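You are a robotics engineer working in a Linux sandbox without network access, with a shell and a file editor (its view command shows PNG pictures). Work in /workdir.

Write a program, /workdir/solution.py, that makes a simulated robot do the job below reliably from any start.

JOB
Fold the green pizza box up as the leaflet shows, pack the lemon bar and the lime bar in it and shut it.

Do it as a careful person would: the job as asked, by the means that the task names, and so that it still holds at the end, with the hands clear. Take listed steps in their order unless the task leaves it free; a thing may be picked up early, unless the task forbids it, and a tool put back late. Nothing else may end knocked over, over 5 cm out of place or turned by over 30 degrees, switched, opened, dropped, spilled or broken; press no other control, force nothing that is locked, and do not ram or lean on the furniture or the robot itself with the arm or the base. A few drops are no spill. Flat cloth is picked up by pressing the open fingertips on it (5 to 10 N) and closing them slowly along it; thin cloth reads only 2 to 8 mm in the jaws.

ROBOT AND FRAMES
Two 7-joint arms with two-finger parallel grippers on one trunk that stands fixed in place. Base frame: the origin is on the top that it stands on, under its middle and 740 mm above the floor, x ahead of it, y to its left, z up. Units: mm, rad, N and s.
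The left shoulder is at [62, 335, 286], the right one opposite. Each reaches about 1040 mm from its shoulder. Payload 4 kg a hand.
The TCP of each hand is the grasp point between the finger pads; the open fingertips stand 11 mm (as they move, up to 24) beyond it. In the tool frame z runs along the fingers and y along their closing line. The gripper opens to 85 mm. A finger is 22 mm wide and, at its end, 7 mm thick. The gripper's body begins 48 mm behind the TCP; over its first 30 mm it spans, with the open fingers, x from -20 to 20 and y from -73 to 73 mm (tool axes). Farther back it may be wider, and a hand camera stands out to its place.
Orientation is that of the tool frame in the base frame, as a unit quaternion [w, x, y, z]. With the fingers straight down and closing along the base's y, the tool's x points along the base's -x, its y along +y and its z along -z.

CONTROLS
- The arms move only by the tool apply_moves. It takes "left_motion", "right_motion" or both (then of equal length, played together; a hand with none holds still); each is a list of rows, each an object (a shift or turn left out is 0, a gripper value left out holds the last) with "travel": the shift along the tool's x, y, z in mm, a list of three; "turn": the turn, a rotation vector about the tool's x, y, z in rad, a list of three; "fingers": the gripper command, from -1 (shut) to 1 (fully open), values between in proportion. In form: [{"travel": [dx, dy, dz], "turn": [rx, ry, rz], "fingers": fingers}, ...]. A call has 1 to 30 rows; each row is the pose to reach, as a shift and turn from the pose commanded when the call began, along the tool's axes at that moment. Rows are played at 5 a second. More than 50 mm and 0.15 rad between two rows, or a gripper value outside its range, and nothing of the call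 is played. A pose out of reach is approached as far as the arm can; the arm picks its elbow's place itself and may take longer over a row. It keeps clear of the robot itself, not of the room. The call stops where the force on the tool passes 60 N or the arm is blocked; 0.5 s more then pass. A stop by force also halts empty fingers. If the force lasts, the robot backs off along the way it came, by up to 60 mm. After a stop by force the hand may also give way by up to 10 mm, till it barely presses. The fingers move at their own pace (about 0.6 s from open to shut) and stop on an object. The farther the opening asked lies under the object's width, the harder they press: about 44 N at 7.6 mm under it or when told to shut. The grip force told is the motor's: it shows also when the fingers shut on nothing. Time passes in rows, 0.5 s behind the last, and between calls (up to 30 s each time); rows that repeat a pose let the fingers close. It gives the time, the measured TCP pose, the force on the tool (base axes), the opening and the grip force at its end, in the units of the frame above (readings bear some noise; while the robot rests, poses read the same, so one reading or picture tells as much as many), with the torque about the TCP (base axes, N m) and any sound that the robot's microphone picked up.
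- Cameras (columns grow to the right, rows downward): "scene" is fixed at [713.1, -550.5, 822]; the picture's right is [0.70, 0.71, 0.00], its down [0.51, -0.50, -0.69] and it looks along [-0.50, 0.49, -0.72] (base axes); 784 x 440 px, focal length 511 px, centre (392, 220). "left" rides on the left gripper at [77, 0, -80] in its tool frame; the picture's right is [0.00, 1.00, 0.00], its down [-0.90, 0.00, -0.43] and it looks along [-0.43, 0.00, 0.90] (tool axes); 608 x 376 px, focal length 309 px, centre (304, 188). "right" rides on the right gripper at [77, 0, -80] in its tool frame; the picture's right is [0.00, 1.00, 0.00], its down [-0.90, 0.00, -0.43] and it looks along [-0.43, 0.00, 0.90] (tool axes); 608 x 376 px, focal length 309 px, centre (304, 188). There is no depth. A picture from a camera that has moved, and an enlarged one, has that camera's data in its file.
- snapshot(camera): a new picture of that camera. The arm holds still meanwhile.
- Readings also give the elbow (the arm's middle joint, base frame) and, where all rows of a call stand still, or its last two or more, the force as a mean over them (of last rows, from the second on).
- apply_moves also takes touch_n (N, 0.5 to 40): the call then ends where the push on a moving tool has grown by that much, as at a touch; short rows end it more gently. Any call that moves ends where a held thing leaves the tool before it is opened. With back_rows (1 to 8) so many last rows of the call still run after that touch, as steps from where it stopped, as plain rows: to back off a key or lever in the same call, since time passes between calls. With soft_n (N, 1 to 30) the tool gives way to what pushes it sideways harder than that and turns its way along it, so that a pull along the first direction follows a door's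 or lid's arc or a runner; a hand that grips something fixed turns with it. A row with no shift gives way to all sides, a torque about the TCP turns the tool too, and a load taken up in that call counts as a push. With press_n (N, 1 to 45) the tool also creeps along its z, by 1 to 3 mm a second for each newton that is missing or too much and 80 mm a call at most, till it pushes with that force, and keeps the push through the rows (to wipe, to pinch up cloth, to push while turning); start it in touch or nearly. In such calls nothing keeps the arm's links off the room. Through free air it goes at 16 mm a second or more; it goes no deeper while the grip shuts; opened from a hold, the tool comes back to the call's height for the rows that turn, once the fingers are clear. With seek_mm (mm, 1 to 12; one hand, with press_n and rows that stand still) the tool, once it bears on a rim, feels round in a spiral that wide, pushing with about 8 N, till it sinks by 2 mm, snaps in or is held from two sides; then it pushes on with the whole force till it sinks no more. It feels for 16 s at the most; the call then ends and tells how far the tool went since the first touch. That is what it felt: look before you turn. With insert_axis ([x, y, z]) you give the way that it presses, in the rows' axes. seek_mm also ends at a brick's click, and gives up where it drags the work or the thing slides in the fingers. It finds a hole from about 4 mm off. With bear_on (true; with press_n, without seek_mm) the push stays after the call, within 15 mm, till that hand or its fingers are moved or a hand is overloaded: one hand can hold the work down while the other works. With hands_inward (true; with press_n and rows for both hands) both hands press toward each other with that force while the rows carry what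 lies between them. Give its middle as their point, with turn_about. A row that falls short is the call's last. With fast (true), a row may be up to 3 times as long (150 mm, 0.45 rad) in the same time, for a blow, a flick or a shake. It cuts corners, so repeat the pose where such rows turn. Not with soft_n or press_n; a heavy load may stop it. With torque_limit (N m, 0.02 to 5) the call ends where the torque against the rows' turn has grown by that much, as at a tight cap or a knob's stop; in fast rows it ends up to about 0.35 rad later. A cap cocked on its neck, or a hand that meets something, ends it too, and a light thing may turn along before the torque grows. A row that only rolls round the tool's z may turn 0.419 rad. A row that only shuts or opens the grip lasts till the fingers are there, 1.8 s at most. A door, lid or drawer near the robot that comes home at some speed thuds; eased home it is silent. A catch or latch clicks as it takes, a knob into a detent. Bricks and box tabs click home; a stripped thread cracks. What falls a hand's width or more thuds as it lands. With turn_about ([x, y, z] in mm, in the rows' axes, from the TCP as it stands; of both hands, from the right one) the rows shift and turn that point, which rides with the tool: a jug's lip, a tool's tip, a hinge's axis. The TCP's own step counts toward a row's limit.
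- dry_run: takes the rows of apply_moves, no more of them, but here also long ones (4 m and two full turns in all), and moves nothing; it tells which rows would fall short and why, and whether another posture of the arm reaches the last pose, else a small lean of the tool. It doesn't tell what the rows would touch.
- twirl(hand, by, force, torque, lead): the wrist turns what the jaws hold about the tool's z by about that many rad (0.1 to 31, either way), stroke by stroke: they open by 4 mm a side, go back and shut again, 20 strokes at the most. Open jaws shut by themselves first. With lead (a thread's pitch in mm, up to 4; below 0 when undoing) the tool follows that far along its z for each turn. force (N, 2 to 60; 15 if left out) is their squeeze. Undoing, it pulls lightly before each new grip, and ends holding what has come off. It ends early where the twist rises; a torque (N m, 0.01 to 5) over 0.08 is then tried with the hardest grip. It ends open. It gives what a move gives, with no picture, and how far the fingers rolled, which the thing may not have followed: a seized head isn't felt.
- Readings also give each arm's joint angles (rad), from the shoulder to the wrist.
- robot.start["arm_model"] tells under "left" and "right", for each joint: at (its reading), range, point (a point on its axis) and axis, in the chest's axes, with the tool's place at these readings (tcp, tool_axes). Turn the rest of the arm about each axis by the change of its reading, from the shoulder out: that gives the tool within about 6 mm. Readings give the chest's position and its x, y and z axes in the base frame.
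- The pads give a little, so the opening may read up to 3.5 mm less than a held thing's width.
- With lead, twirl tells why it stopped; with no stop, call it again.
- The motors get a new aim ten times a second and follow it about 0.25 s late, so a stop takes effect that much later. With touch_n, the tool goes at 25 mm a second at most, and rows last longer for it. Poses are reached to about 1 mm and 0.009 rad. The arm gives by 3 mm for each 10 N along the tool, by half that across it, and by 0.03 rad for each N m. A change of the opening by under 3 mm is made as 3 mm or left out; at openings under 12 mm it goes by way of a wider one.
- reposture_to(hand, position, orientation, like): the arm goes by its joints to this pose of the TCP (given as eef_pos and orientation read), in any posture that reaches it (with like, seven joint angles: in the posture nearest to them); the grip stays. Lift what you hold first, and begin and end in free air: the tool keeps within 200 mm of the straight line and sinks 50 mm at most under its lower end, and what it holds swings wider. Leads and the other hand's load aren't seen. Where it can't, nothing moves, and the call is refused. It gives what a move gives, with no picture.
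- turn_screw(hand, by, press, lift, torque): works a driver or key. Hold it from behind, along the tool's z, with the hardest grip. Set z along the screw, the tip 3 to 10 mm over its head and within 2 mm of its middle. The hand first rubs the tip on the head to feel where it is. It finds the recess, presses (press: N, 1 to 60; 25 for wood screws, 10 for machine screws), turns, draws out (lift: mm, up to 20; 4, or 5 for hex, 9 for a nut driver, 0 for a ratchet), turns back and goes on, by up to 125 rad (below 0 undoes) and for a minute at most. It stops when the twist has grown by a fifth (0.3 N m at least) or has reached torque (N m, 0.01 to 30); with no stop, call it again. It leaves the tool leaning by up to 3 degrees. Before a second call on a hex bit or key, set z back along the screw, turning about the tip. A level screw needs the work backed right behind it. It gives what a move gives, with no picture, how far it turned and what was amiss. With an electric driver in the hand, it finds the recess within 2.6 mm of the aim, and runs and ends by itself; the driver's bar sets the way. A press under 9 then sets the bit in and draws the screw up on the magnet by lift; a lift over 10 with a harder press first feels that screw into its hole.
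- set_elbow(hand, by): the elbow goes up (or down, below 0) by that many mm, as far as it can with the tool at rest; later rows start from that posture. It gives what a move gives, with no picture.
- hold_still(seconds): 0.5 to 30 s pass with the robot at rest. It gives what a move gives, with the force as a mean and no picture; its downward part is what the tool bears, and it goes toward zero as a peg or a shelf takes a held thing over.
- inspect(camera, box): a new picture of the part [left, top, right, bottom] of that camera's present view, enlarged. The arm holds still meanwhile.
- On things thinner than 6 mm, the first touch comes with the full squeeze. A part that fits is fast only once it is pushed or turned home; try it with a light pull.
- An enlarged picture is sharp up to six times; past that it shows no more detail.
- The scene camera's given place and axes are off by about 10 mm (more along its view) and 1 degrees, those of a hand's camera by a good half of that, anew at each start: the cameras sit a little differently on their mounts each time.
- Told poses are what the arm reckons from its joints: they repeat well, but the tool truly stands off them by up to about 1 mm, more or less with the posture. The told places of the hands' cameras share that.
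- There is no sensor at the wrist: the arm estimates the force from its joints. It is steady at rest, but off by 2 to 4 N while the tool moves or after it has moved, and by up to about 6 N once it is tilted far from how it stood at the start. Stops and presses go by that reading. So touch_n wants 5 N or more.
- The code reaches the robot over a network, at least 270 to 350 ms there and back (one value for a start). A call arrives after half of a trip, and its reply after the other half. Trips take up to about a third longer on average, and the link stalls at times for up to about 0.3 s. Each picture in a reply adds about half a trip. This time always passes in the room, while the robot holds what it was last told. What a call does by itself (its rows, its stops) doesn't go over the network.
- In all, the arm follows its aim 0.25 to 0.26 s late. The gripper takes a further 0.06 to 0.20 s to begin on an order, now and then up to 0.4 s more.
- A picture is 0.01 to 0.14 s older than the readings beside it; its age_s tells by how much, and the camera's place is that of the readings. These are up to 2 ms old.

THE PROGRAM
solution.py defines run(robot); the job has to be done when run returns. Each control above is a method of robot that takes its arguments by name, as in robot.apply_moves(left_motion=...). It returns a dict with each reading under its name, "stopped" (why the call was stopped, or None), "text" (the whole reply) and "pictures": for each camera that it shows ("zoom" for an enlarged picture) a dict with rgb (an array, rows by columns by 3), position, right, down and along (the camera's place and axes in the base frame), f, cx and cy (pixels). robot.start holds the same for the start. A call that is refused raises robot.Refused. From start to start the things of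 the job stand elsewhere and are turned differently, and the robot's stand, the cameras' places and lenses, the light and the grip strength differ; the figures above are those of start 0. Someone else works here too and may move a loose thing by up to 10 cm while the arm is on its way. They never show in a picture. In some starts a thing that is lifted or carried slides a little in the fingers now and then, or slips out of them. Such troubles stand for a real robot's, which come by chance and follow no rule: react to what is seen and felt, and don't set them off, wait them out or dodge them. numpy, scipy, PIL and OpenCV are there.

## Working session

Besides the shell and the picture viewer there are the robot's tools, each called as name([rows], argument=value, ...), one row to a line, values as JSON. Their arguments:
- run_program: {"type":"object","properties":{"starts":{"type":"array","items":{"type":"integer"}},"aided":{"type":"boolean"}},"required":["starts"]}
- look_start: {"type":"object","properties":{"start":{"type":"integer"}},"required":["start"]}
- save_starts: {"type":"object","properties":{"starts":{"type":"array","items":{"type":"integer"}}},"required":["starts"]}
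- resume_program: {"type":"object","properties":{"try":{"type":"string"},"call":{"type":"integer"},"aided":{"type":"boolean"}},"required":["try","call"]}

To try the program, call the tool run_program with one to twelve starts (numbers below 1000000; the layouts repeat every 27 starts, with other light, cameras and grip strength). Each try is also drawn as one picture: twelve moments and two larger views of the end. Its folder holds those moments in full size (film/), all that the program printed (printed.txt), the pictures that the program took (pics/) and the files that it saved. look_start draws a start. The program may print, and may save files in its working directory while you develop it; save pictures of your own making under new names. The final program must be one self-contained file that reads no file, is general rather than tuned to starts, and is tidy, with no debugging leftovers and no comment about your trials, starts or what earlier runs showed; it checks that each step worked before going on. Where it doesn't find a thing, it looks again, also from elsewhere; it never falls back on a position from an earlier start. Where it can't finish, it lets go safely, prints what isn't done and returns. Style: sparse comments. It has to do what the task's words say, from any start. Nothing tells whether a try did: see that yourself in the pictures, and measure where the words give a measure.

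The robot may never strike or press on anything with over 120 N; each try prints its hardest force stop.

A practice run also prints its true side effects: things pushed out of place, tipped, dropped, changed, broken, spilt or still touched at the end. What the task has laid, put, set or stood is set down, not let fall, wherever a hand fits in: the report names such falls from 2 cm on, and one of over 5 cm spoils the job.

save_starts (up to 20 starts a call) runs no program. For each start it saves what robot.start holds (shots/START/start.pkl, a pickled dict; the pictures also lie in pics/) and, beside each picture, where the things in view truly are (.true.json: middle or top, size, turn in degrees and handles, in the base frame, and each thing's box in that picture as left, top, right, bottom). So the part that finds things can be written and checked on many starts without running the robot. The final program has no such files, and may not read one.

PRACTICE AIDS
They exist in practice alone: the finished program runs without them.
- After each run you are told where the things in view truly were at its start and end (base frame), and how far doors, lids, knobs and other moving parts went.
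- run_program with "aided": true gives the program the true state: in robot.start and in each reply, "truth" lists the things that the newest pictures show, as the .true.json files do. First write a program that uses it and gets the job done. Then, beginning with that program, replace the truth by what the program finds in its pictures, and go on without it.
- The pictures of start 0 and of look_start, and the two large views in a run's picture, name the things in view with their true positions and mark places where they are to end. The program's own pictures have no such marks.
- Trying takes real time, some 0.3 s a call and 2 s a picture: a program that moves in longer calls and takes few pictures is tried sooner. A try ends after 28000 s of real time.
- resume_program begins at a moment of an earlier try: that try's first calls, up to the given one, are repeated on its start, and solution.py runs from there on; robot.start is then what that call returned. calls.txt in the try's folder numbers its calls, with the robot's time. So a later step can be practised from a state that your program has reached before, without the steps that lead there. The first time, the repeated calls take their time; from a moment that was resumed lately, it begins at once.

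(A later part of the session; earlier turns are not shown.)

```bash
cd /workdir && ls && cat lib0.py && ls runs | tail -5
```

```text
e1.py
e10.py
e11.py
e12.py
e13.py
e14.py
e15.py
e16.py
e17.py
e18.py
e19.py
e2.py
e20.py
e21.py
e22.py
e23.py
e24.py
e25.py
e26.py
e27.py
e28.py
e29.py
e3.py
e30.py
e31.py
e32.py
e33.py
e34.py
e35.py
e36.py
e37.py
e38.py
e39.py
e4.py
e40.py
e41.py
e42.py
e5.py
e6.py
e7.py
e8.py
e9.py
lib0.py
mont.py
pics
rb.py
rect.py
runs
shots
solution.py
start0
v
import numpy as np, cv2, time
from scipy.spatial.transform import Rotation as Rot
from PIL import Image
np.set_printoptions(precision=1,suppress=True,linewidth=200)
HANDS=('left','right')
rad=np.radians
def unit(v):
    v=np.asarray(v,float); return v/np.linalg.norm(v)
def rv(v): return Rot.from_rotvec(v).as_matrix()
def rz(a): return rv([0,0,a])
def qmat(q): return Rot.from_quat([q[1],q[2],q[3],q[0]]).as_matrix()
def matq(R):
    q=Rot.from_matrix(R).as_quat(); return [float(q[3]),*map(float,q[:3])]
def logR(R): return Rot.from_matrix(R).as_rotvec()
def tipz(w):
    y=37-(85-w)/2
    return 11+np.sqrt(57.5**2-y*y)-44
def tool(xdir,lean=(0,0)):
    """fingers down, tool x at heading xdir (deg); wrist leaning toward the vector lean (its length in deg)"""
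    a=rad(xdir); x=np.array([np.cos(a),np.sin(a),0]); z=np.array([0,0,-1.])
    R=np.stack([x,np.cross(z,x),z],1)
    return rv(rad(np.array([-lean[1],lean[0],0.])))@R
class Kin:
    def __init__(s,start,h):
        m=1 if h=='left' else -1
        s.at=np.zeros(7); s.lim=np.array([3.054,2.199,3.054,2.53,3.054,2.042,3.054])[:,None]*[-1,1]; s.lim[3,0]=.035
        s.pt=np.array([[60.1,y*m,z] for y,z in ((330,157.6),(335.4,285.9),(341.8,496.3),(335.4,706.7),(329,915.1),(328.8,1021),(328.7,1188.5))])
        s.ax=np.array([[0,0,-m],[0,1,0],[0,0,m],[0,1,0],[0,0,m],[0,1,0],[0,0,m]],float)
        s.tcp=np.array([60.1,328.7*m,1330.5]); s.R=np.diag([-1.,-1,1])
    def fk(s,q):
        R=np.eye(3); t=np.zeros(3); P=[];A=[]
        rs=Rot.from_rotvec(s.ax*(q-s.at)[:,None]).as_matrix()
        for i in range(7):
            P.append(R@s.pt[i]+t); A.append(R@s.ax[i])
            t=t+R@(s.pt[i]-rs[i]@s.pt[i]); R=R@rs[i]
        return R@s.tcp+t,R@s.R,np.array(P),np.array(A)
    def ik(s,p,R,q,n=60,margin=.05):
        q=np.array(q,float)
        for _ in range(n):
            pp,RR,P,A=s.fk(q)
            e=np.r_[(p-pp)/300,logR(R@RR.T)]
            if np.abs(e).max()<1e-3: return q,True
            J=np.vstack([np.cross(A,pp-P).T/300,A.T])
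            dq=J.T@np.linalg.solve(J@J.T+.003*np.eye(6),e)
            dq*=min(1,.3/np.abs(dq).max())
            q=np.clip(q+dq,s.lim[:,0]+margin,s.lim[:,1]-margin)
        return q,False
    def seed(s,p,R,swivel=0):
        """elbow-up posture for a pose"""
        best=None
        W=p-310*R[:,2]; S=s.pt[1]; az=np.arctan2(W[1]-S[1],W[0]-S[0])
        _,_,P,A=s.fk(s.at)
        sg=np.sign(s.ax[0][2])
        for sgn in (1,-1):
            for q7 in (-2,0,2):
                q,ok=s.ik(p,R,[sgn*az+swivel,.6,0,2.2,0,.4,q7],100)
                if ok:
                    E=s.fk(q)[2][3]; c=-E[2]+20*np.abs(q[[2,4]]).sum()
                    if best is None or c<best[0]: best=c,q
        return None if best is None else best[1]
class Short(Exception): pass
class Bot:
    def __init__(s,robot):
        s.r=robot; s.last=robot.start; s.cmd={}; s.grip={}
        for h in HANDS:
            s.cmd[h]=s.pose(h); s.grip[h]=min(85,s.last[h+'_gripper_width'])
        s.kin={h:Kin(robot.start,h) for h in HANDS}; s.n=0; s.verbose=True; s.seen={}; s.truth=robot.start.get('truth'); s.angles()
    def pose(s,h): return np.array(s.last[h+'_eef_pos'],float),qmat(s.last[h+'_orientation'])
    def force(s,h): return np.array(s.last[h+'_contact_force'],float)
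    def rows(s,h,path):
        p0,R0=s.cmd[h]
        return [dict(travel=(R0.T@(p-p0)).tolist(),turn=logR(R0.T@R).tolist(),fingers=float(np.clip(w/42.5-1,-1,1))) for p,R,w in path]
    def play(s,paths,tag='',**kw):
        n=max(len(v) for v in paths.values())
        paths={h:v+[v[-1]]*(n-len(v)) for h,v in paths.items()}
        for i in range(0,n,30):
            part={h:v[i:i+30] for h,v in paths.items()}
            s.last=s.r.apply_moves(**{h+'_motion':s.rows(h,v) for h,v in part.items()},**kw)
            for h,v in part.items():
                s.cmd[h]=v[-1][:2]; s.grip[h]=v[-1][2]
            s.log(tag,part)
            if s.last['stopped'] or kw or 'out of reach' in s.last['text']:
                for h in (HANDS if s.last['stopped'] else part): s.cmd[h]=s.pose(h)
            if 'out of reach' in s.last['text']:
                print({h:(s.last[h+'_joint angles'],s.last[h+'_elbow']) for h in HANDS}); raise Short()
            if s.last['stopped']: return False
        return True
    def log(s,tag,hands):
        if not s.verbose: return
        extra=[l for l in s.last['text'].split('\n') if l and not l.startswith(('time','left_','right_','chest','pictures','left joints','right joints','stopped in','stops so'))]
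        if tag in ('','down','free','touch','edge0','to','over') and not s.last['stopped'] and not extra:
            s.truth=s.last.get('truth'); return s.angles()
        t=f"[{s.last['time']:.0f}] {tag}"
        for h in HANDS:
            p,R=s.pose(h)
            I=lambda v:' '.join(str(int(round(x))) for x in v)
            t+=f" |{h[0].upper()}"+(f" e({I(p-s.cmd[h][0])}) w{s.last[h+'_gripper_width']:.0f}" if h in hands else '')+f" F({I(s.force(h))})"
        if s.last['stopped']: t+=' STOP '+str(s.last['stopped'])[11:75]
        extra=[l for l in s.last['text'].split('\n') if not l.startswith(('time','left_','right_','chest','pictures','left joints','right joints','stopped in','stops so'))]
        print(t,*extra)
        s.truth=s.last.get('truth'); s.angles()
    def line(s,h,way,v=30,om=.14):
        p0,R0=s.cmd[h]; w0=s.grip[h]; out=[]
        for it in way:
            p,R,w=(list(it)+[None,None])[:3]
            p=p0 if p is None else np.array(p,float); R=R0 if R is None else R; w=w0 if w is None else w
            d=logR(R0.T@R)
            n=max(1,int(np.ceil(max(np.linalg.norm(p-p0)/v,np.linalg.norm(d)/om)-1e-6)))
            out+=[(p0+(p-p0)*k/n,R0@rv(d*k/n),w) for k in range(1,n+1)]
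            p0,R0,w0=p,R,w
        return out
    def go(s,tag='',v=30,left=None,right=None,**kw):
        return s.play({h:s.line(h,w,v) for h,w in (('left',left),('right',right)) if w},tag,**kw)
    def stage(s,h,p,R,w=None):
        q=s.kin[h].seed(np.array(p,float),R)
        print('stage',h,None if q is None else np.round(q,2).tolist())
        s.last=s.r.reposture_to(hand=h,position=list(map(float,p)),orientation=matq(R),like=q.tolist())
        s.cmd[h]=(np.array(p,float),R); s.log('stage',[h])
        print('   q',s.last[h+'_joint angles'],s.last[h+'_elbow'])
    def snap(s,cam,name=None,box=None):
        r=s.r.inspect(camera=cam,box=[int(b) for b in box]) if box is not None else s.r.snapshot(camera=cam)
        p=r['pictures']['zoom' if box is not None else cam]
        s.truth=r.get('truth')
        return p
    def zoom(s,P,half=130):
        c=s.scene=s.r.start['pictures'].get('scene') or getattr(s,'scene',None) or s.snap('scene')
        uv,z=proj(c,P); k=half*c['f']/z
        p=s.snap('scene',box=np.clip([uv[0]-k*1.78,uv[1]-k,uv[0]+k*1.78,uv[1]+k],0,[784,440,784,440]))
        s.angles(); return p
    def angles(s):
        if not s.truth: return
        out=[]
        for t in s.truth:
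            n=t['name']
            if 'inside' in n or not ('green pizza' in n or n.endswith(' bar')): continue
            k=''.join(w[0] for w in n[16:].split()).upper() if 'now' in t else n[-9:]
            v=f"{t['now']+0.01:.0f}" if 'now' in t else f"{[int(x) for x in t['centre']]}y{t['yaw']:.0f}"+(f"t{t['tilt']}" if t.get('tilt') else '')
            if n=='green pizza box': s.tbox=(np.array(t['centre'][:2]),t['yaw'])
            if s.seen.get(k,'0')!=v: out.append(k+'='+v)
            s.seen[k]=v
        if out: print('      T:',' '.join(out))
    def W(s,X,Y,z=0):
        c,a=s.box; return np.r_[c,0]+rz(rad(a))@[X,Y,z]
    def T(s,head,lean=(0,0)):
        return rz(rad(s.box[1]))@tool(head,lean)
    def at(s,X,Y,z,R,w=0,off=(0,0)):
        """pose with the tip point (tool offsets off) over X,Y and the lowest pad corner at height z"""
        t=tipz(w); C=np.array([[x,y,t] for x in(-11,11) for y in(-w/2-6.5,w/2+6.5)])@R.T
        p=s.W(X,Y)-R@[off[0],off[1],t]; p[2]=z-C[:,2].min()
        return p,R,w
def proj(p,P):
    d=np.asarray(P,float)-np.array(p['position'])
    z=d@np.array(p['along'])
    return np.stack([p['cx']+p['f']*(d@np.array(p['right']))/z,p['cy']+p['f']*(d@np.array(p['down']))/z],-1),z

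def campose(C,xdir):
    """tool pose with the camera at C looking straight down"""
    R=tool(xdir)@rv([0,np.arctan2(.4329,.9014),0])
    return np.array(C,float)-R@[77,0,-80],R
def edge_path(P,L,top=45,d=9,tip=-1.5):
    """P(u,z): pose with the pushing edge u outside the hinge at height z"""
    way=[P(L+6,10),P(L+6,tip),P(L-d,tip),P(L-d,tip)]
    for a in range(10,top+1,9):
        a=rad(a); r=L-d*(1-.35*a)
        way.append(P(r*np.cos(a),r*np.sin(a)+tip+.5))
    return way+[P(L+3,L*np.sin(a)-3),P(L+3,4)]
def fold_path(P,r,a0,a1,step=12):
    n=int(np.ceil((a1-a0)/step))
    return [P(r*np.cos(a)+1.5*np.sin(a),max(4,1.5+r*np.sin(a)-1.5*np.cos(a))) for a in rad(np.linspace(a0,a1,n+1))]
def hold(b,h,X,Y,R,F=38,w=0):
    b.go('hold0',**{h:[b.at(X,Y,9,R,w)]}); f0=b.force(h)[2]
    z=-8
    b.go('hold1',v=5,**{h:[b.at(X,Y,z,R,w)]}); f=b.force(h)[2]-f0
    z=3-(3-z)*min(1.8,F/max(f,1))
    b.go('hold2',v=5,**{h:[b.at(X,Y,z,R,w)]})
def edge(b,h,P,L,F=12,top=30,tip=0.2):
    b.go('touch',v=6,**{h:[P(L-16,8),P(L-16,-1.5)]})
    tip=b.pose(h)[0][2]-P(L-16,2.6)[0][2]+tip
    b.go('edge0',v=8,**{h:[P(L-16,6),P(L+5,6),P(L+5,tip)]}); f0=b.force(h)
    n=unit(P(1,0)[0]-P(0,0)[0]); d=6
    for _ in range(3):
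        b.go('edge1',v=6,**{h:[P(L-d,tip)]}); f=(b.force(h)-f0)@n
        if f>F-3: break
        d+=min(6,(F-f)/1.5)
    d+=max(0,(F-f)/1.5)
    way=[]
    for a in np.linspace(0,rad(top),4)[1:]:
        way.append(P((L-d)*np.cos(a),(L-d)*np.sin(a)+tip))
    b.go('lift',v=12,**{h:way+[P(L+5,L*np.sin(a)-3),P(L+5,tip)]})
    return [P(L-d,tip),P(L-d-1,6),P(L-d-4,12),P(L-d-9,19)]
def sync(b):
    for h in HANDS: b.cmd[h]=b.pose(h)
def wait(b,t):
    b.last=b.r.hold_still(seconds=t); b.log('wait%g'%t,[])
def ear_path(b,sx,sy,R,top=150,z=18,rho=38,a0=-15):
    way=[]
    for th in np.r_[a0,np.arange(0,top,15),top]:
        t=rad(th); d=np.array([-np.sin(t),np.cos(t)]); n=np.array([np.cos(t),np.sin(t)])
        c=np.array([81,78])+rho*d+(1.5+11*abs(n[0])+12*abs(n[1]))*n
        way.append(b.at(sx*c[0],sy*c[1],z,R))
    return way
def up(p,dz): return (p[0]+[0,0,dz],)+tuple(p[1:])
def straddle(b,u,z,lam,w,side=0,X=0):
    R=rz(rad(b.box[1]))@rv([rad(lam),0,0])@tool(180,(side,0))
    return b.W(X,-81.5-u,z+11*abs(np.sin(rad(side))))-R@[0,-w/2,tipz(w)],R,w
def insist(b,tag,v,h,way,o,depth=8):
    for _ in range(3):
        if b.go(tag,v=v,**{h:way}): return
        b.go('repress',v=5,**{o:[(b.cmd[o][0]-[0,0,depth],)]}); way=way[-1:]
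def bear(b,h,F=30):
    b.last=b.r.apply_moves(**{h+'_motion':[dict(travel=[0,0,0])]*5},press_n=F,bear_on=True); b.cmd[h]=b.pose(h); b.log('bear',[h])
def insist(b,tag,v,h,way,o):
    for _ in range(3):
        if b.go(tag,v=v,**{h:way}): return
        if b.force(o)[2]<15: bear(b,o)
        way=way[-1:]
        if 'limit' in str(b.last['stopped']): raise Short()
def press(b,h,X,Y,R,F=35):
    b.go('down',**{h:[b.at(X,Y,70,R),b.at(X,Y,9,R)]}); b.go('down',v=5,**{h:[b.at(X,Y,-3,R)]}); bear(b,h,F)
def free(b,h,dz=66):
    b.go('free',**{h:[(b.cmd[h][0]+[0,0,dz],)]}); b.cmd[h]=(b.pose(h)[0],b.cmd[h][1])
def cage(b,u,z,lam,w,side=0,X=0):
    """inner finger's tip edge at (u,z)"""
    R=rz(rad(b.box[1]))@rv([rad(lam),0,0])@tool(0,(side,0))
    return b.W(X,-81.5-u,z+11*abs(np.sin(rad(side))))-R@[0,-w/2,tipz(w)],R,w
052_start26
053_start26
054_start26
055_start26
056_start26
```

```bash
cd /workdir && cat e42.py && echo ------- && cat e41.py && tail -5 runs/056_start26/calls.txt
```

```text
def run(robot):
    b=Bot(robot); b.snap('scene'); b.angles(); b.box=b.tbox
    def S(z,w,t=0):
        M=rz(rad(b.box[1]))@rv([rad(t),0,0]); R=tool(180,(-8,0))
        return b.W(0,-83)+M@np.array([0,5,z]),M@R,w
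    b.go(left=[([230,60,190],tool(170))]); b.stage('left',np.array([230,60,190.]),tool(0))
    b.go('to',left=[S(100,30)]); b.go('in',left=[S(42,30)]); b.go('pinch',left=[S(42,2),(None,),(None,)])
    b.box=(np.array([200,40.]),180)
    b.go('drag',v=15,left=[S(42,2)]); b.go('open',left=[S(42,30),(None,),(None,),S(100,30)]); b.box=b.tbox
    b.go(left=[b.at(0,40,90,b.T(90)),b.at(40,120,90,b.T(0,(12,0)))],right=[b.at(-130,225,90,b.T(180,(-10,0)))])
    cfg=(('right','left',-1,b.T(180),b.T(0,(12,0))),('left','right',1,b.T(0),b.T(180,(-16,0))))
    for h,o,sx,R,H in cfg:
        P=lambda u,z:b.at(sx*(72+u),205,z,R,0,(-11,0))
        b.go(**{h:[P(49,70),P(49,20)]})
        press(b,o,-36*sx,195,H,38)
        way=edge(b,h,P,43)
        b.go('fold',v=8,**{h:way+fold_path(P,34,45,110)}); wait(b,5)
        b.go('back',v=20,**{h:[P(0,36),P(32,36)]})
        b.go('rest',**{h:[P(32,70)]})
        free(b,o)
    b.box=b.tbox
    R=b.T(90,(-14,0))
    P=lambda u,z:b.at(-30,285+u,z,R,0,(-11,0))
    b.go('to',left=[b.at(60,130,80,b.T(0)),b.at(10,160,80,b.T(0,(0,-10)))],right=[b.at(-40,280,80,b.T(135,(-16,0))),P(50,70)])
    press(b,'left',10,190,b.T(0,(0,-10)),38)
    way=edge(b,'right',P,43)
    b.go('fold',v=8,right=way+fold_path(P,34,45,175)); wait(b,5)
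    b.go('back',v=20,right=[P(-15,48),P(22,48)]); wait(b,2)
    free(b,'left'); b.box=b.tbox
    b.go('to',left=[b.at(0,40,90,b.T(90)),S(100,30)]); b.go('in',left=[S(42,30)])
    b.go('pinch',left=[S(42,2),(None,),(None,)])
    R=b.T(90,(-16,12))
    def P(u,z): return b.W(-15,81.5+u,z)-R@[-11,0,24-14],R,0
    b.go('to',right=[P(225,70),P(225,43)])
    b.go('tilt',v=5,left=[S(42,2,t) for t in (3,6,9)])
    b.go('in',v=6,right=[P(198.5,43)])
    b.go('untilt',v=5,left=[S(42,2,t) for t in (6,3,0)])
    arc=lambda A:[P(202*np.cos(rad(a))+1.5*np.sin(rad(a)),1.5+202*np.sin(rad(a))) for a in A]
    b.go('raise',v=20,right=arc([18,25,35,45,55,65,75,85,95])); wait(b,5)
    b.go('back',v=20,right=arc([80,70,60,50,40,30])); wait(b,1)
    b.go('open',left=[S(42,30),(None,),(None,),S(130,30)])
-------
def run(robot):
    b=Bot(robot); b.snap('scene'); b.angles(); b.box=b.tbox
    p=b.cmd['left'][0]; H=b.T(270,(-18,-12))
    b.go('open',left=[(None,None,30),(None,),(None,),(p+[0,0,45],),(p+[100,50,60],),(p+[130,50,170],None,0)]); b.stage('left',*b.at(-130,-150,170,H)[:2])
    b.go('to',left=[b.at(-10,-110,80,H),b.at(-10,-110,30,H),b.at(-10,-80,30,H,0,(-11,0))])
    R2=b.T(90,(-8,6))
    P2=lambda u,z:b.at(-10,81.5+u,z,R2,0,(-11,0))
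    Q=lambda A:[P2(-r*np.sin(rad(a))+1.5*np.cos(rad(a)),52.5+r*np.cos(rad(a))+1.5*np.sin(rad(a))) for a,r in A]
    b.go('shut',v=15,right=Q([(5,138),(15,133),(25,128)]))
    b.go('shut',v=15,right=Q([(35,124),(45,120),(52,118)]))
    b.go('away',left=[b.at(-60,-170,60,H),b.at(-130,-190,100,H)])
    b.go('shut',v=10,right=Q([(62,118),(72,118)]),touch_n=12)
    b.go('shut',v=10,right=Q([(76,118),(80,118)]),touch_n=12)
    b.go('shut',v=10,right=Q([(85,118),(90,118)]),touch_n=12)
    b.go('shut',v=10,right=Q([(93,118)]),touch_n=15); wait(b,8)
    b.go('off',v=5,right=Q([(85,118),(80,118)]))
    b.go('off',v=15,right=Q([(70,118),(50,130),(40,170)])); wait(b,5)
217 485.5 s apply_moves
218 491.3 s hold_still
219 494.6 s apply_moves
220 496.4 s hold_still
221 498.6 s apply_moves
```

```bash
cd /workdir && ls runs/056_start26 runs/056_start26/film v && cat runs/056_start26/printed.txt | tail -30 && cat e17.py e19.py e24.py e25.py e30.py e31.py e32.py
```

```text
runs/056_start26:
calls.txt
film
film.png
pics
printed.txt
solution.py

runs/056_start26/film:
00_354s.png
01_354s.png
02_354s.png
03_354s.png
04_377s.png
05_402s.png
06_423s.png
07_447s.png
08_472s.png
09_472s.png
10_499s.png
11_499s.png

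v:
blank.png
leaf.png
m.png
m0.png
m1.png
m2.png
r0.png
r1.png
      T: pizza box=[199, 38, 2]y180 BW=-0
[448] edge1 |L F(-1 13 36) |R e(-1 -7 1) w0 F(-2 -23 2)
      T: lemon bar=[168, 37, 13]y-180
[450] lift |L F(-1 13 36) |R e(-1 0 0) w0 F(-1 -1 2)
      T: LF=7
[455] fold |L F(-1 13 36) |R e(0 0 0) w0 F(0 0 4)
      T: pizza box=[199, 38, 2]y-180 LF=172
[461] wait5 |L F(-1 13 35) |R F(0 -2 3)
[462] back |L F(0 13 35) |R e(0 0 0) w0 F(-3 1 1)
      T: LF=101
[465] wait2 |L F(-1 12 35) |R F(-3 1 1)
      T: BW=0
[473] in |L e(-1 1 -2) w30 F(1 0 -2) |R F(-3 1 1)
[475] pinch |L e(-1 0 -1) w10 F(1 0 -1) |R F(-3 1 1)
      T: pizza box=[199, 37, 2]y-180 lemon bar=[168, 36, 13]y-180 IW=100
[478] tilt |L e(0 0 -2) w10 F(0 -1 0) |R F(-1 0 0)
      T: pizza box=[200, 39, 14]y-179t9 lemon bar=[168, 39, 25]y-179t9 L=-1
[480] in |L F(0 1 0) |R e(0 -1 0) w0 F(-3 -6 0)
      T: pizza box=[199, 40, 13]y-179t8 lemon bar=[168, 41, 25]y-179t8
[481] untilt |L e(-1 0 -1) w10 F(2 0 0) |R F(-3 -4 -1)
      T: pizza box=[199, 38, 2]y-179 lemon bar=[168, 37, 13]y-179 L=7
[486] raise |L F(2 -1 -1) |R e(2 0 0) w0 F(-2 -2 -1)
      T: pizza box=[200, 37, 2]y-179 lemon bar=[168, 36, 13]y-179 L=11 BW=89
[491] wait5 |L F(2 -1 -1) |R F(-3 -2 -1)
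      T: L=9 BW=90
[495] back |L F(2 -1 -1) |R e(0 0 0) w0 F(-1 0 1)
      T: pizza box=[200, 37, 2]y-180 L=0
[496] wait1 |L F(2 -1 -1) |R F(-1 0 1)
[499] open |L e(0 0 -1) w30 F(0 0 0) |R F(-1 0 1)
      T: WT=79 BW=40
def run(robot):
    b=Bot(robot); b.snap('scene'); b.angles(); b.box=b.tbox
    b.go(left=[(None,None,0)],right=[(None,None,0)])
    cfg=(('right','left',-1,b.T(180),b.T(0,(12,0))),('left','right',1,b.T(0),b.T(180,(-10,0))))
    for h,o,sx,R,H in cfg:
        P=lambda u,z:b.at(sx*(76.5+u),0,z,R,0,(-11,0))
        b.go(**{h:[P(57,70),P(57,20)]})
        press(b,o,-45*sx,0,H,38)
        way=edge(b,h,P,51)
        b.go('fold',v=8,**{h:way+fold_path(P,42,40,162 if sx<0 else 170)}); wait(b,5)
        b.go('back',v=20,**{h:[P(-15,48),P(22,48)]})
        if sx<0:
            b.go('fold',v=12,**{h:fold_path(P,42,80,162)}); wait(b,5)
            b.go('back',v=20,**{h:[P(-15,48),P(22,48)]})
        wait(b,5)
        b.go(**{h:[P(22,70)]})
        free(b,o)
def run(robot):
    b=Bot(robot); b.snap('scene'); b.angles(); b.box=b.tbox
    R=b.T(0); sx=1
    b.go(right=[b.at(-70,0,90,b.T(180,(-10,0)))])
    b.go(left=[b.at(100,0,75,R)])
    press(b,'right',-45,0,b.T(180,(-10,0)),25)
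    P=lambda u,z:b.at(sx*(76.5+u),0,z,R,0,(-11,0))
    b.go('repush',v=15,left=[P(20,63),P(20,35),P(0.5,35),P(0.5,35),P(20,35),P(20,70)])
    free(b,'right')
    b.box=b.tbox
    H=b.T(90,(-10,0)); F=b.T(90)
    P=lambda u,z:b.at(0,-81.5-u,z,F,0,(11,0))
    b.go('to',left=[b.at(0,-130,80,b.T(45)),P(112,70),P(112,20)])
    press(b,'right',0,62,H,38)
    way=edge(b,'left',lambda u,z:P(u+58.3,z),48.2)
    b.go('set',v=8,left=way[:3]+[P(92,22),P(84,36),P(112,30),P(112,1)])
    b.go('curl',v=8,left=[P(104,1),P(99,14),P(91,32),P(78,50),P(62,63),P(45,66),P(30,54),P(15,42)]); wait(b,2)
    b.go('back',v=20,left=[P(40,60),P(90,55),P(90,1)]); f0=b.force('left')
    n=unit(P(1,0)[0]-P(0,0)[0]); u=56
    for _ in range(3):
        b.go('crease',v=8,left=[P(u,1)]); f=(b.force('left')-f0)@n
        if f>6: break
        u-=4
    b.go('raise',v=8,left=[P(u*np.cos(a),u*np.sin(a)*.8+1) for a in rad([10,20,30,42,55])]+[P(15,33),P(4,33)]); wait(b,4)
    b.box=b.tbox
    S=lambda u,z,lam,w:straddle(b,u,z,lam,w,-16)
    b.go('turn',left=[P(30,33),P(70,45),S(85,80,0,50),S(80,43,36,50)])
    b.zoom(b.W(0,-60,30))
    G=lambda v,*way:insist(b,'roll',v,'left',list(way),'right')
    G(10,S(30,41,42,46),S(6,40,42,45))
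    G(6,S(5,40,30,39))
    G(6,S(4,40,20,35))
    G(4,S(4,39,10,32))
    G(4,S(4,33,0,26))
    b.zoom(b.W(0,-60,30))
    G(4,S(3,26,0,20))
    G(4,S(3,22,0,15))
    G(4,S(2,20,0,9),(None,),(None,))
    b.zoom(b.W(0,-60,30))
    G(4,S(0,17,0,4),(None,),(None,))
    G(10,S(12,17,0,32),(None,),(None,))
    G(10,S(12,80,0,32))
    b.zoom(b.W(0,-60,30))
def run(robot):
    b=Bot(robot); b.snap('scene'); b.angles(); b.box=b.tbox
    F=b.T(90); G=b.T(180)
    Q=lambda d,a,z=0:b.at(-72-d,-81.5-92*np.cos(rad(a)),z+92*np.sin(rad(a)),G,0,(-11,0))
    b.go('to',left=[b.at(60,-150,80,b.T(45)),b.at(-20,-170,80,b.T(120)),Q(8,0,60)])
    press(b,'right',0,-10,b.T(90,(-10,0)),38)
    b.go('touch',v=6,left=[Q(-16,0,10),Q(-16,0,-1.5)])
    tip=b.pose('left')[0][2]-Q(-16,0,2.6)[0][2]+.2
    b.go('edge0',v=8,left=[Q(-16,0,6),Q(5,0,6),Q(5,0,tip)])
    b.go('edge1',v=6,left=[Q(-4,0,tip)])
    b.go('lift',v=10,left=[Q(-5,10),Q(-5,20)])
    b.go('lift',v=12,left=[Q(-5,35),Q(-5,50)]); wait(b,1)
    b.go('off',v=20,left=[Q(8,50),Q(8,50,40)])
    free(b,'right',10); b.box=b.tbox
    press(b,'right',0,55,b.T(90,(-10,0)),35)
    P=lambda u,z:b.at(0,-81.5-u,z,F,0,(11,0))
    b.go('to',left=[b.at(-60,-215,100,b.T(120)),P(115,80),P(115,25)])
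    b.go('raise',v=10,left=[P(108*np.cos(a),80*np.sin(a)) for a in rad([25,35,45,55,65,75,85])]+[P(1.5,80)])
    for A in ([15,30],[45,60],[75,90]):
        b.go('wt',v=6,left=[P(-1.5*np.cos(a)-28*np.sin(a),52.5+28*np.cos(a)-1.5*np.sin(a)) for a in rad(A)])
    b.go('slide',v=8,left=[P(-49,51)])
    O=lambda u,z:P(u-22,z)
    for A,r in (([15,30],22),([45,60],26),([70,80],30)):
        b.go('iw',v=6,left=[O(-7.3-r*np.cos(a)+1.5*np.sin(a),52.5-r*np.sin(a)-1.5*np.cos(a)) for a in rad(A)])
    b.go('home',v=4,left=[O(-4,21)])
    b.go('home',v=4,left=[O(0,21)])
    b.go('off',v=10,left=[O(-20,21),O(-20,70)])
def run(robot):
    b=Bot(robot); b.snap('scene'); b.angles(); b.box=b.tbox
    F=b.T(270)
    free(b,'right',20); b.box=b.tbox
    press(b,'right',-30,60,b.T(90,(-10,0)),35)
    P=lambda u,z:b.at(20,-81.5-u,z,F,0,(-11,0))
    b.go('to',left=[b.at(-60,-215,100,b.T(220)),P(115,80),P(115,20)])
    b.go('raise',v=10,left=[P(108*np.cos(a),80*np.sin(a)) for a in rad([20,35,45,55,65,75,85])]+[P(1.5,80)])
    b.go('wt',v=6,left=[P(-1.5*np.cos(a)-28*np.sin(a),52.5+28*np.cos(a)-1.5*np.sin(a)) for a in rad([15,30,45,60,75,90])])
    b.go('slide',v=8,left=[P(-49,51)])
    O=lambda u,z:P(u-22,z)
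    for A,r in (([15,30],22),([45,60],26),([70,80],30)):
        b.go('iw',v=6,left=[O(-7.3-r*np.cos(a)+1.5*np.sin(a),52.5-r*np.sin(a)-1.5*np.cos(a)) for a in rad(A)])
    b.go('home',v=4,left=[O(-4,21)])
    b.go('home',v=4,left=[O(0,21)])
    b.go('off',v=10,left=[O(-20,21),O(-20,70)])
def run(robot):
    b=Bot(robot); b.snap('scene'); b.angles(); b.box=b.tbox
    bear(b,'right',35)
    S=lambda u,z,lam,w,side=0:cage(b,u-w*np.cos(rad(lam)),z+w*np.sin(rad(lam)),lam,w,side,35)
    b.go('turn',left=[(b.cmd['left'][0]+[0,0,30],),b.at(20,-130,110,b.T(180)),b.at(20,-130,110,b.T(90)),S(75,90,0,50,-14),S(70,43,30,50,-14)])
    G=lambda tag,v,*way:insist(b,tag,v,'left',list(way),'right')
    G('roll',10,S(30,41,30,48,-14),S(6,40,30,45,-8))
    G('roll',6,S(4,40,25,39,-6),S(3,40,20,35,-4))
    G('roll',4,S(3,39,10,32))
    G('roll',4,S(3,33,0,26))
    G('roll',4,S(3,29,0,20))
    G('roll',4,S(2,28,0,15))
    G('roll',4,S(2,28,0,9),(None,),(None,))
    free(b,'right',70)
    R=b.T(180,(-16,0))
    b.go('to',right=[b.at(-60,20,80,b.T(135,(-16,0))),b.at(-62,-20,80,R),b.at(-56,-78,70,R)])
    for z in (54,50,46,42):
        b.go('top',v=4,right=[b.at(-56,-78,z,R)])
    G('open',10,S(3,28,0,14),(None,),(None,))
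    G('open',10,S(12,28,0,32),(None,),(None,))
    b.go('up',right=[b.at(-56,-78,70,R),b.at(-70,0,90,R)])
    G('up',10,S(12,80,0,32))
def run(robot):
    b=Bot(robot); b.snap('scene'); b.angles(); b.box=b.tbox
    S=lambda u,z,lam,w,side=0:cage(b,u-w*np.cos(rad(lam)),z+w*np.sin(rad(lam)),lam,w,side,35)
    G=lambda tag,v,*way:b.go(tag,v=v,left=list(way))
    G('in',10,S(12,20,0,32))
    G('pinch',10,S(1.5,20,0,12),(None,),(None,))
    G('pinch',10,S(0,20,0,7),(None,),(None,))
    R=b.T(180,(-16,0))
    b.go('to',right=[b.at(-62,-20,80,R),b.at(-56,-78,70,R)])
    for z in (54,50,46,42):
        b.go('top',v=4,right=[b.at(-56,-78,z,R)])
    G('pinch',10,S(-3,20,0,0),(None,),(None,))
    G('open',10,S(3,20,0,14),(None,),(None,))
    G('open',10,S(12,20,0,32),(None,),(None,))
    b.go('up',right=[b.at(-56,-78,70,R),b.at(-70,0,90,R)])
    G('up',10,S(12,80,0,32))
    print(b.last['text'])
def run(robot):
    b=Bot(robot); b.snap('scene'); b.angles(); b.box=b.tbox
    b.go(right=[([330,-200,150],)])
    # bar
    R=tool(151)
    b.go(left=[([200,40,130],tool(90),85),([242,140,110],R,85)])
    b.go('down',left=[([242,140,24],R,70)])
    for w in (52,49,46,30):
        b.go('grip',left=[(None,None,w),(None,),(None,)]); print(b.last['left_gripper_force'],b.last['left_gripper_width'])
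    f0=b.force('left')
    b.go('lift',left=[([242,140,40],)]); wait(b,1); print(b.last['left_contact_force'])
    b.go('carry',left=[([30,215,40],tool(90,(0,-22)))]) if 0 else None
    p=b.W(32,0,90)
    b.go('carry',left=[([242,140,90],),(p,tool(89))])
    b.go('set',v=15,left=[(b.W(32,0,27),)])
    b.go('open',left=[(None,None,60),(None,),(None,)])
    b.go('up',left=[(b.W(32,0,90),)])
    b.snap('scene'); b.angles(); b.box=b.tbox
    S=lambda z,w:(b.W(0,-78,z),b.T(0),w)
    b.go('to',left=[S(100,30)]); b.go('in',left=[S(45,30)])
    b.go('pinch',left=[S(45,4),(None,),(None,)])
    b.box=(np.array([200,80.]),180)
    b.go('drag',v=15,left=[S(45,4)])
    b.go('open',left=[S(45,30),(None,),(None,),S(100,30)])
    b.snap('scene'); b.angles()
```

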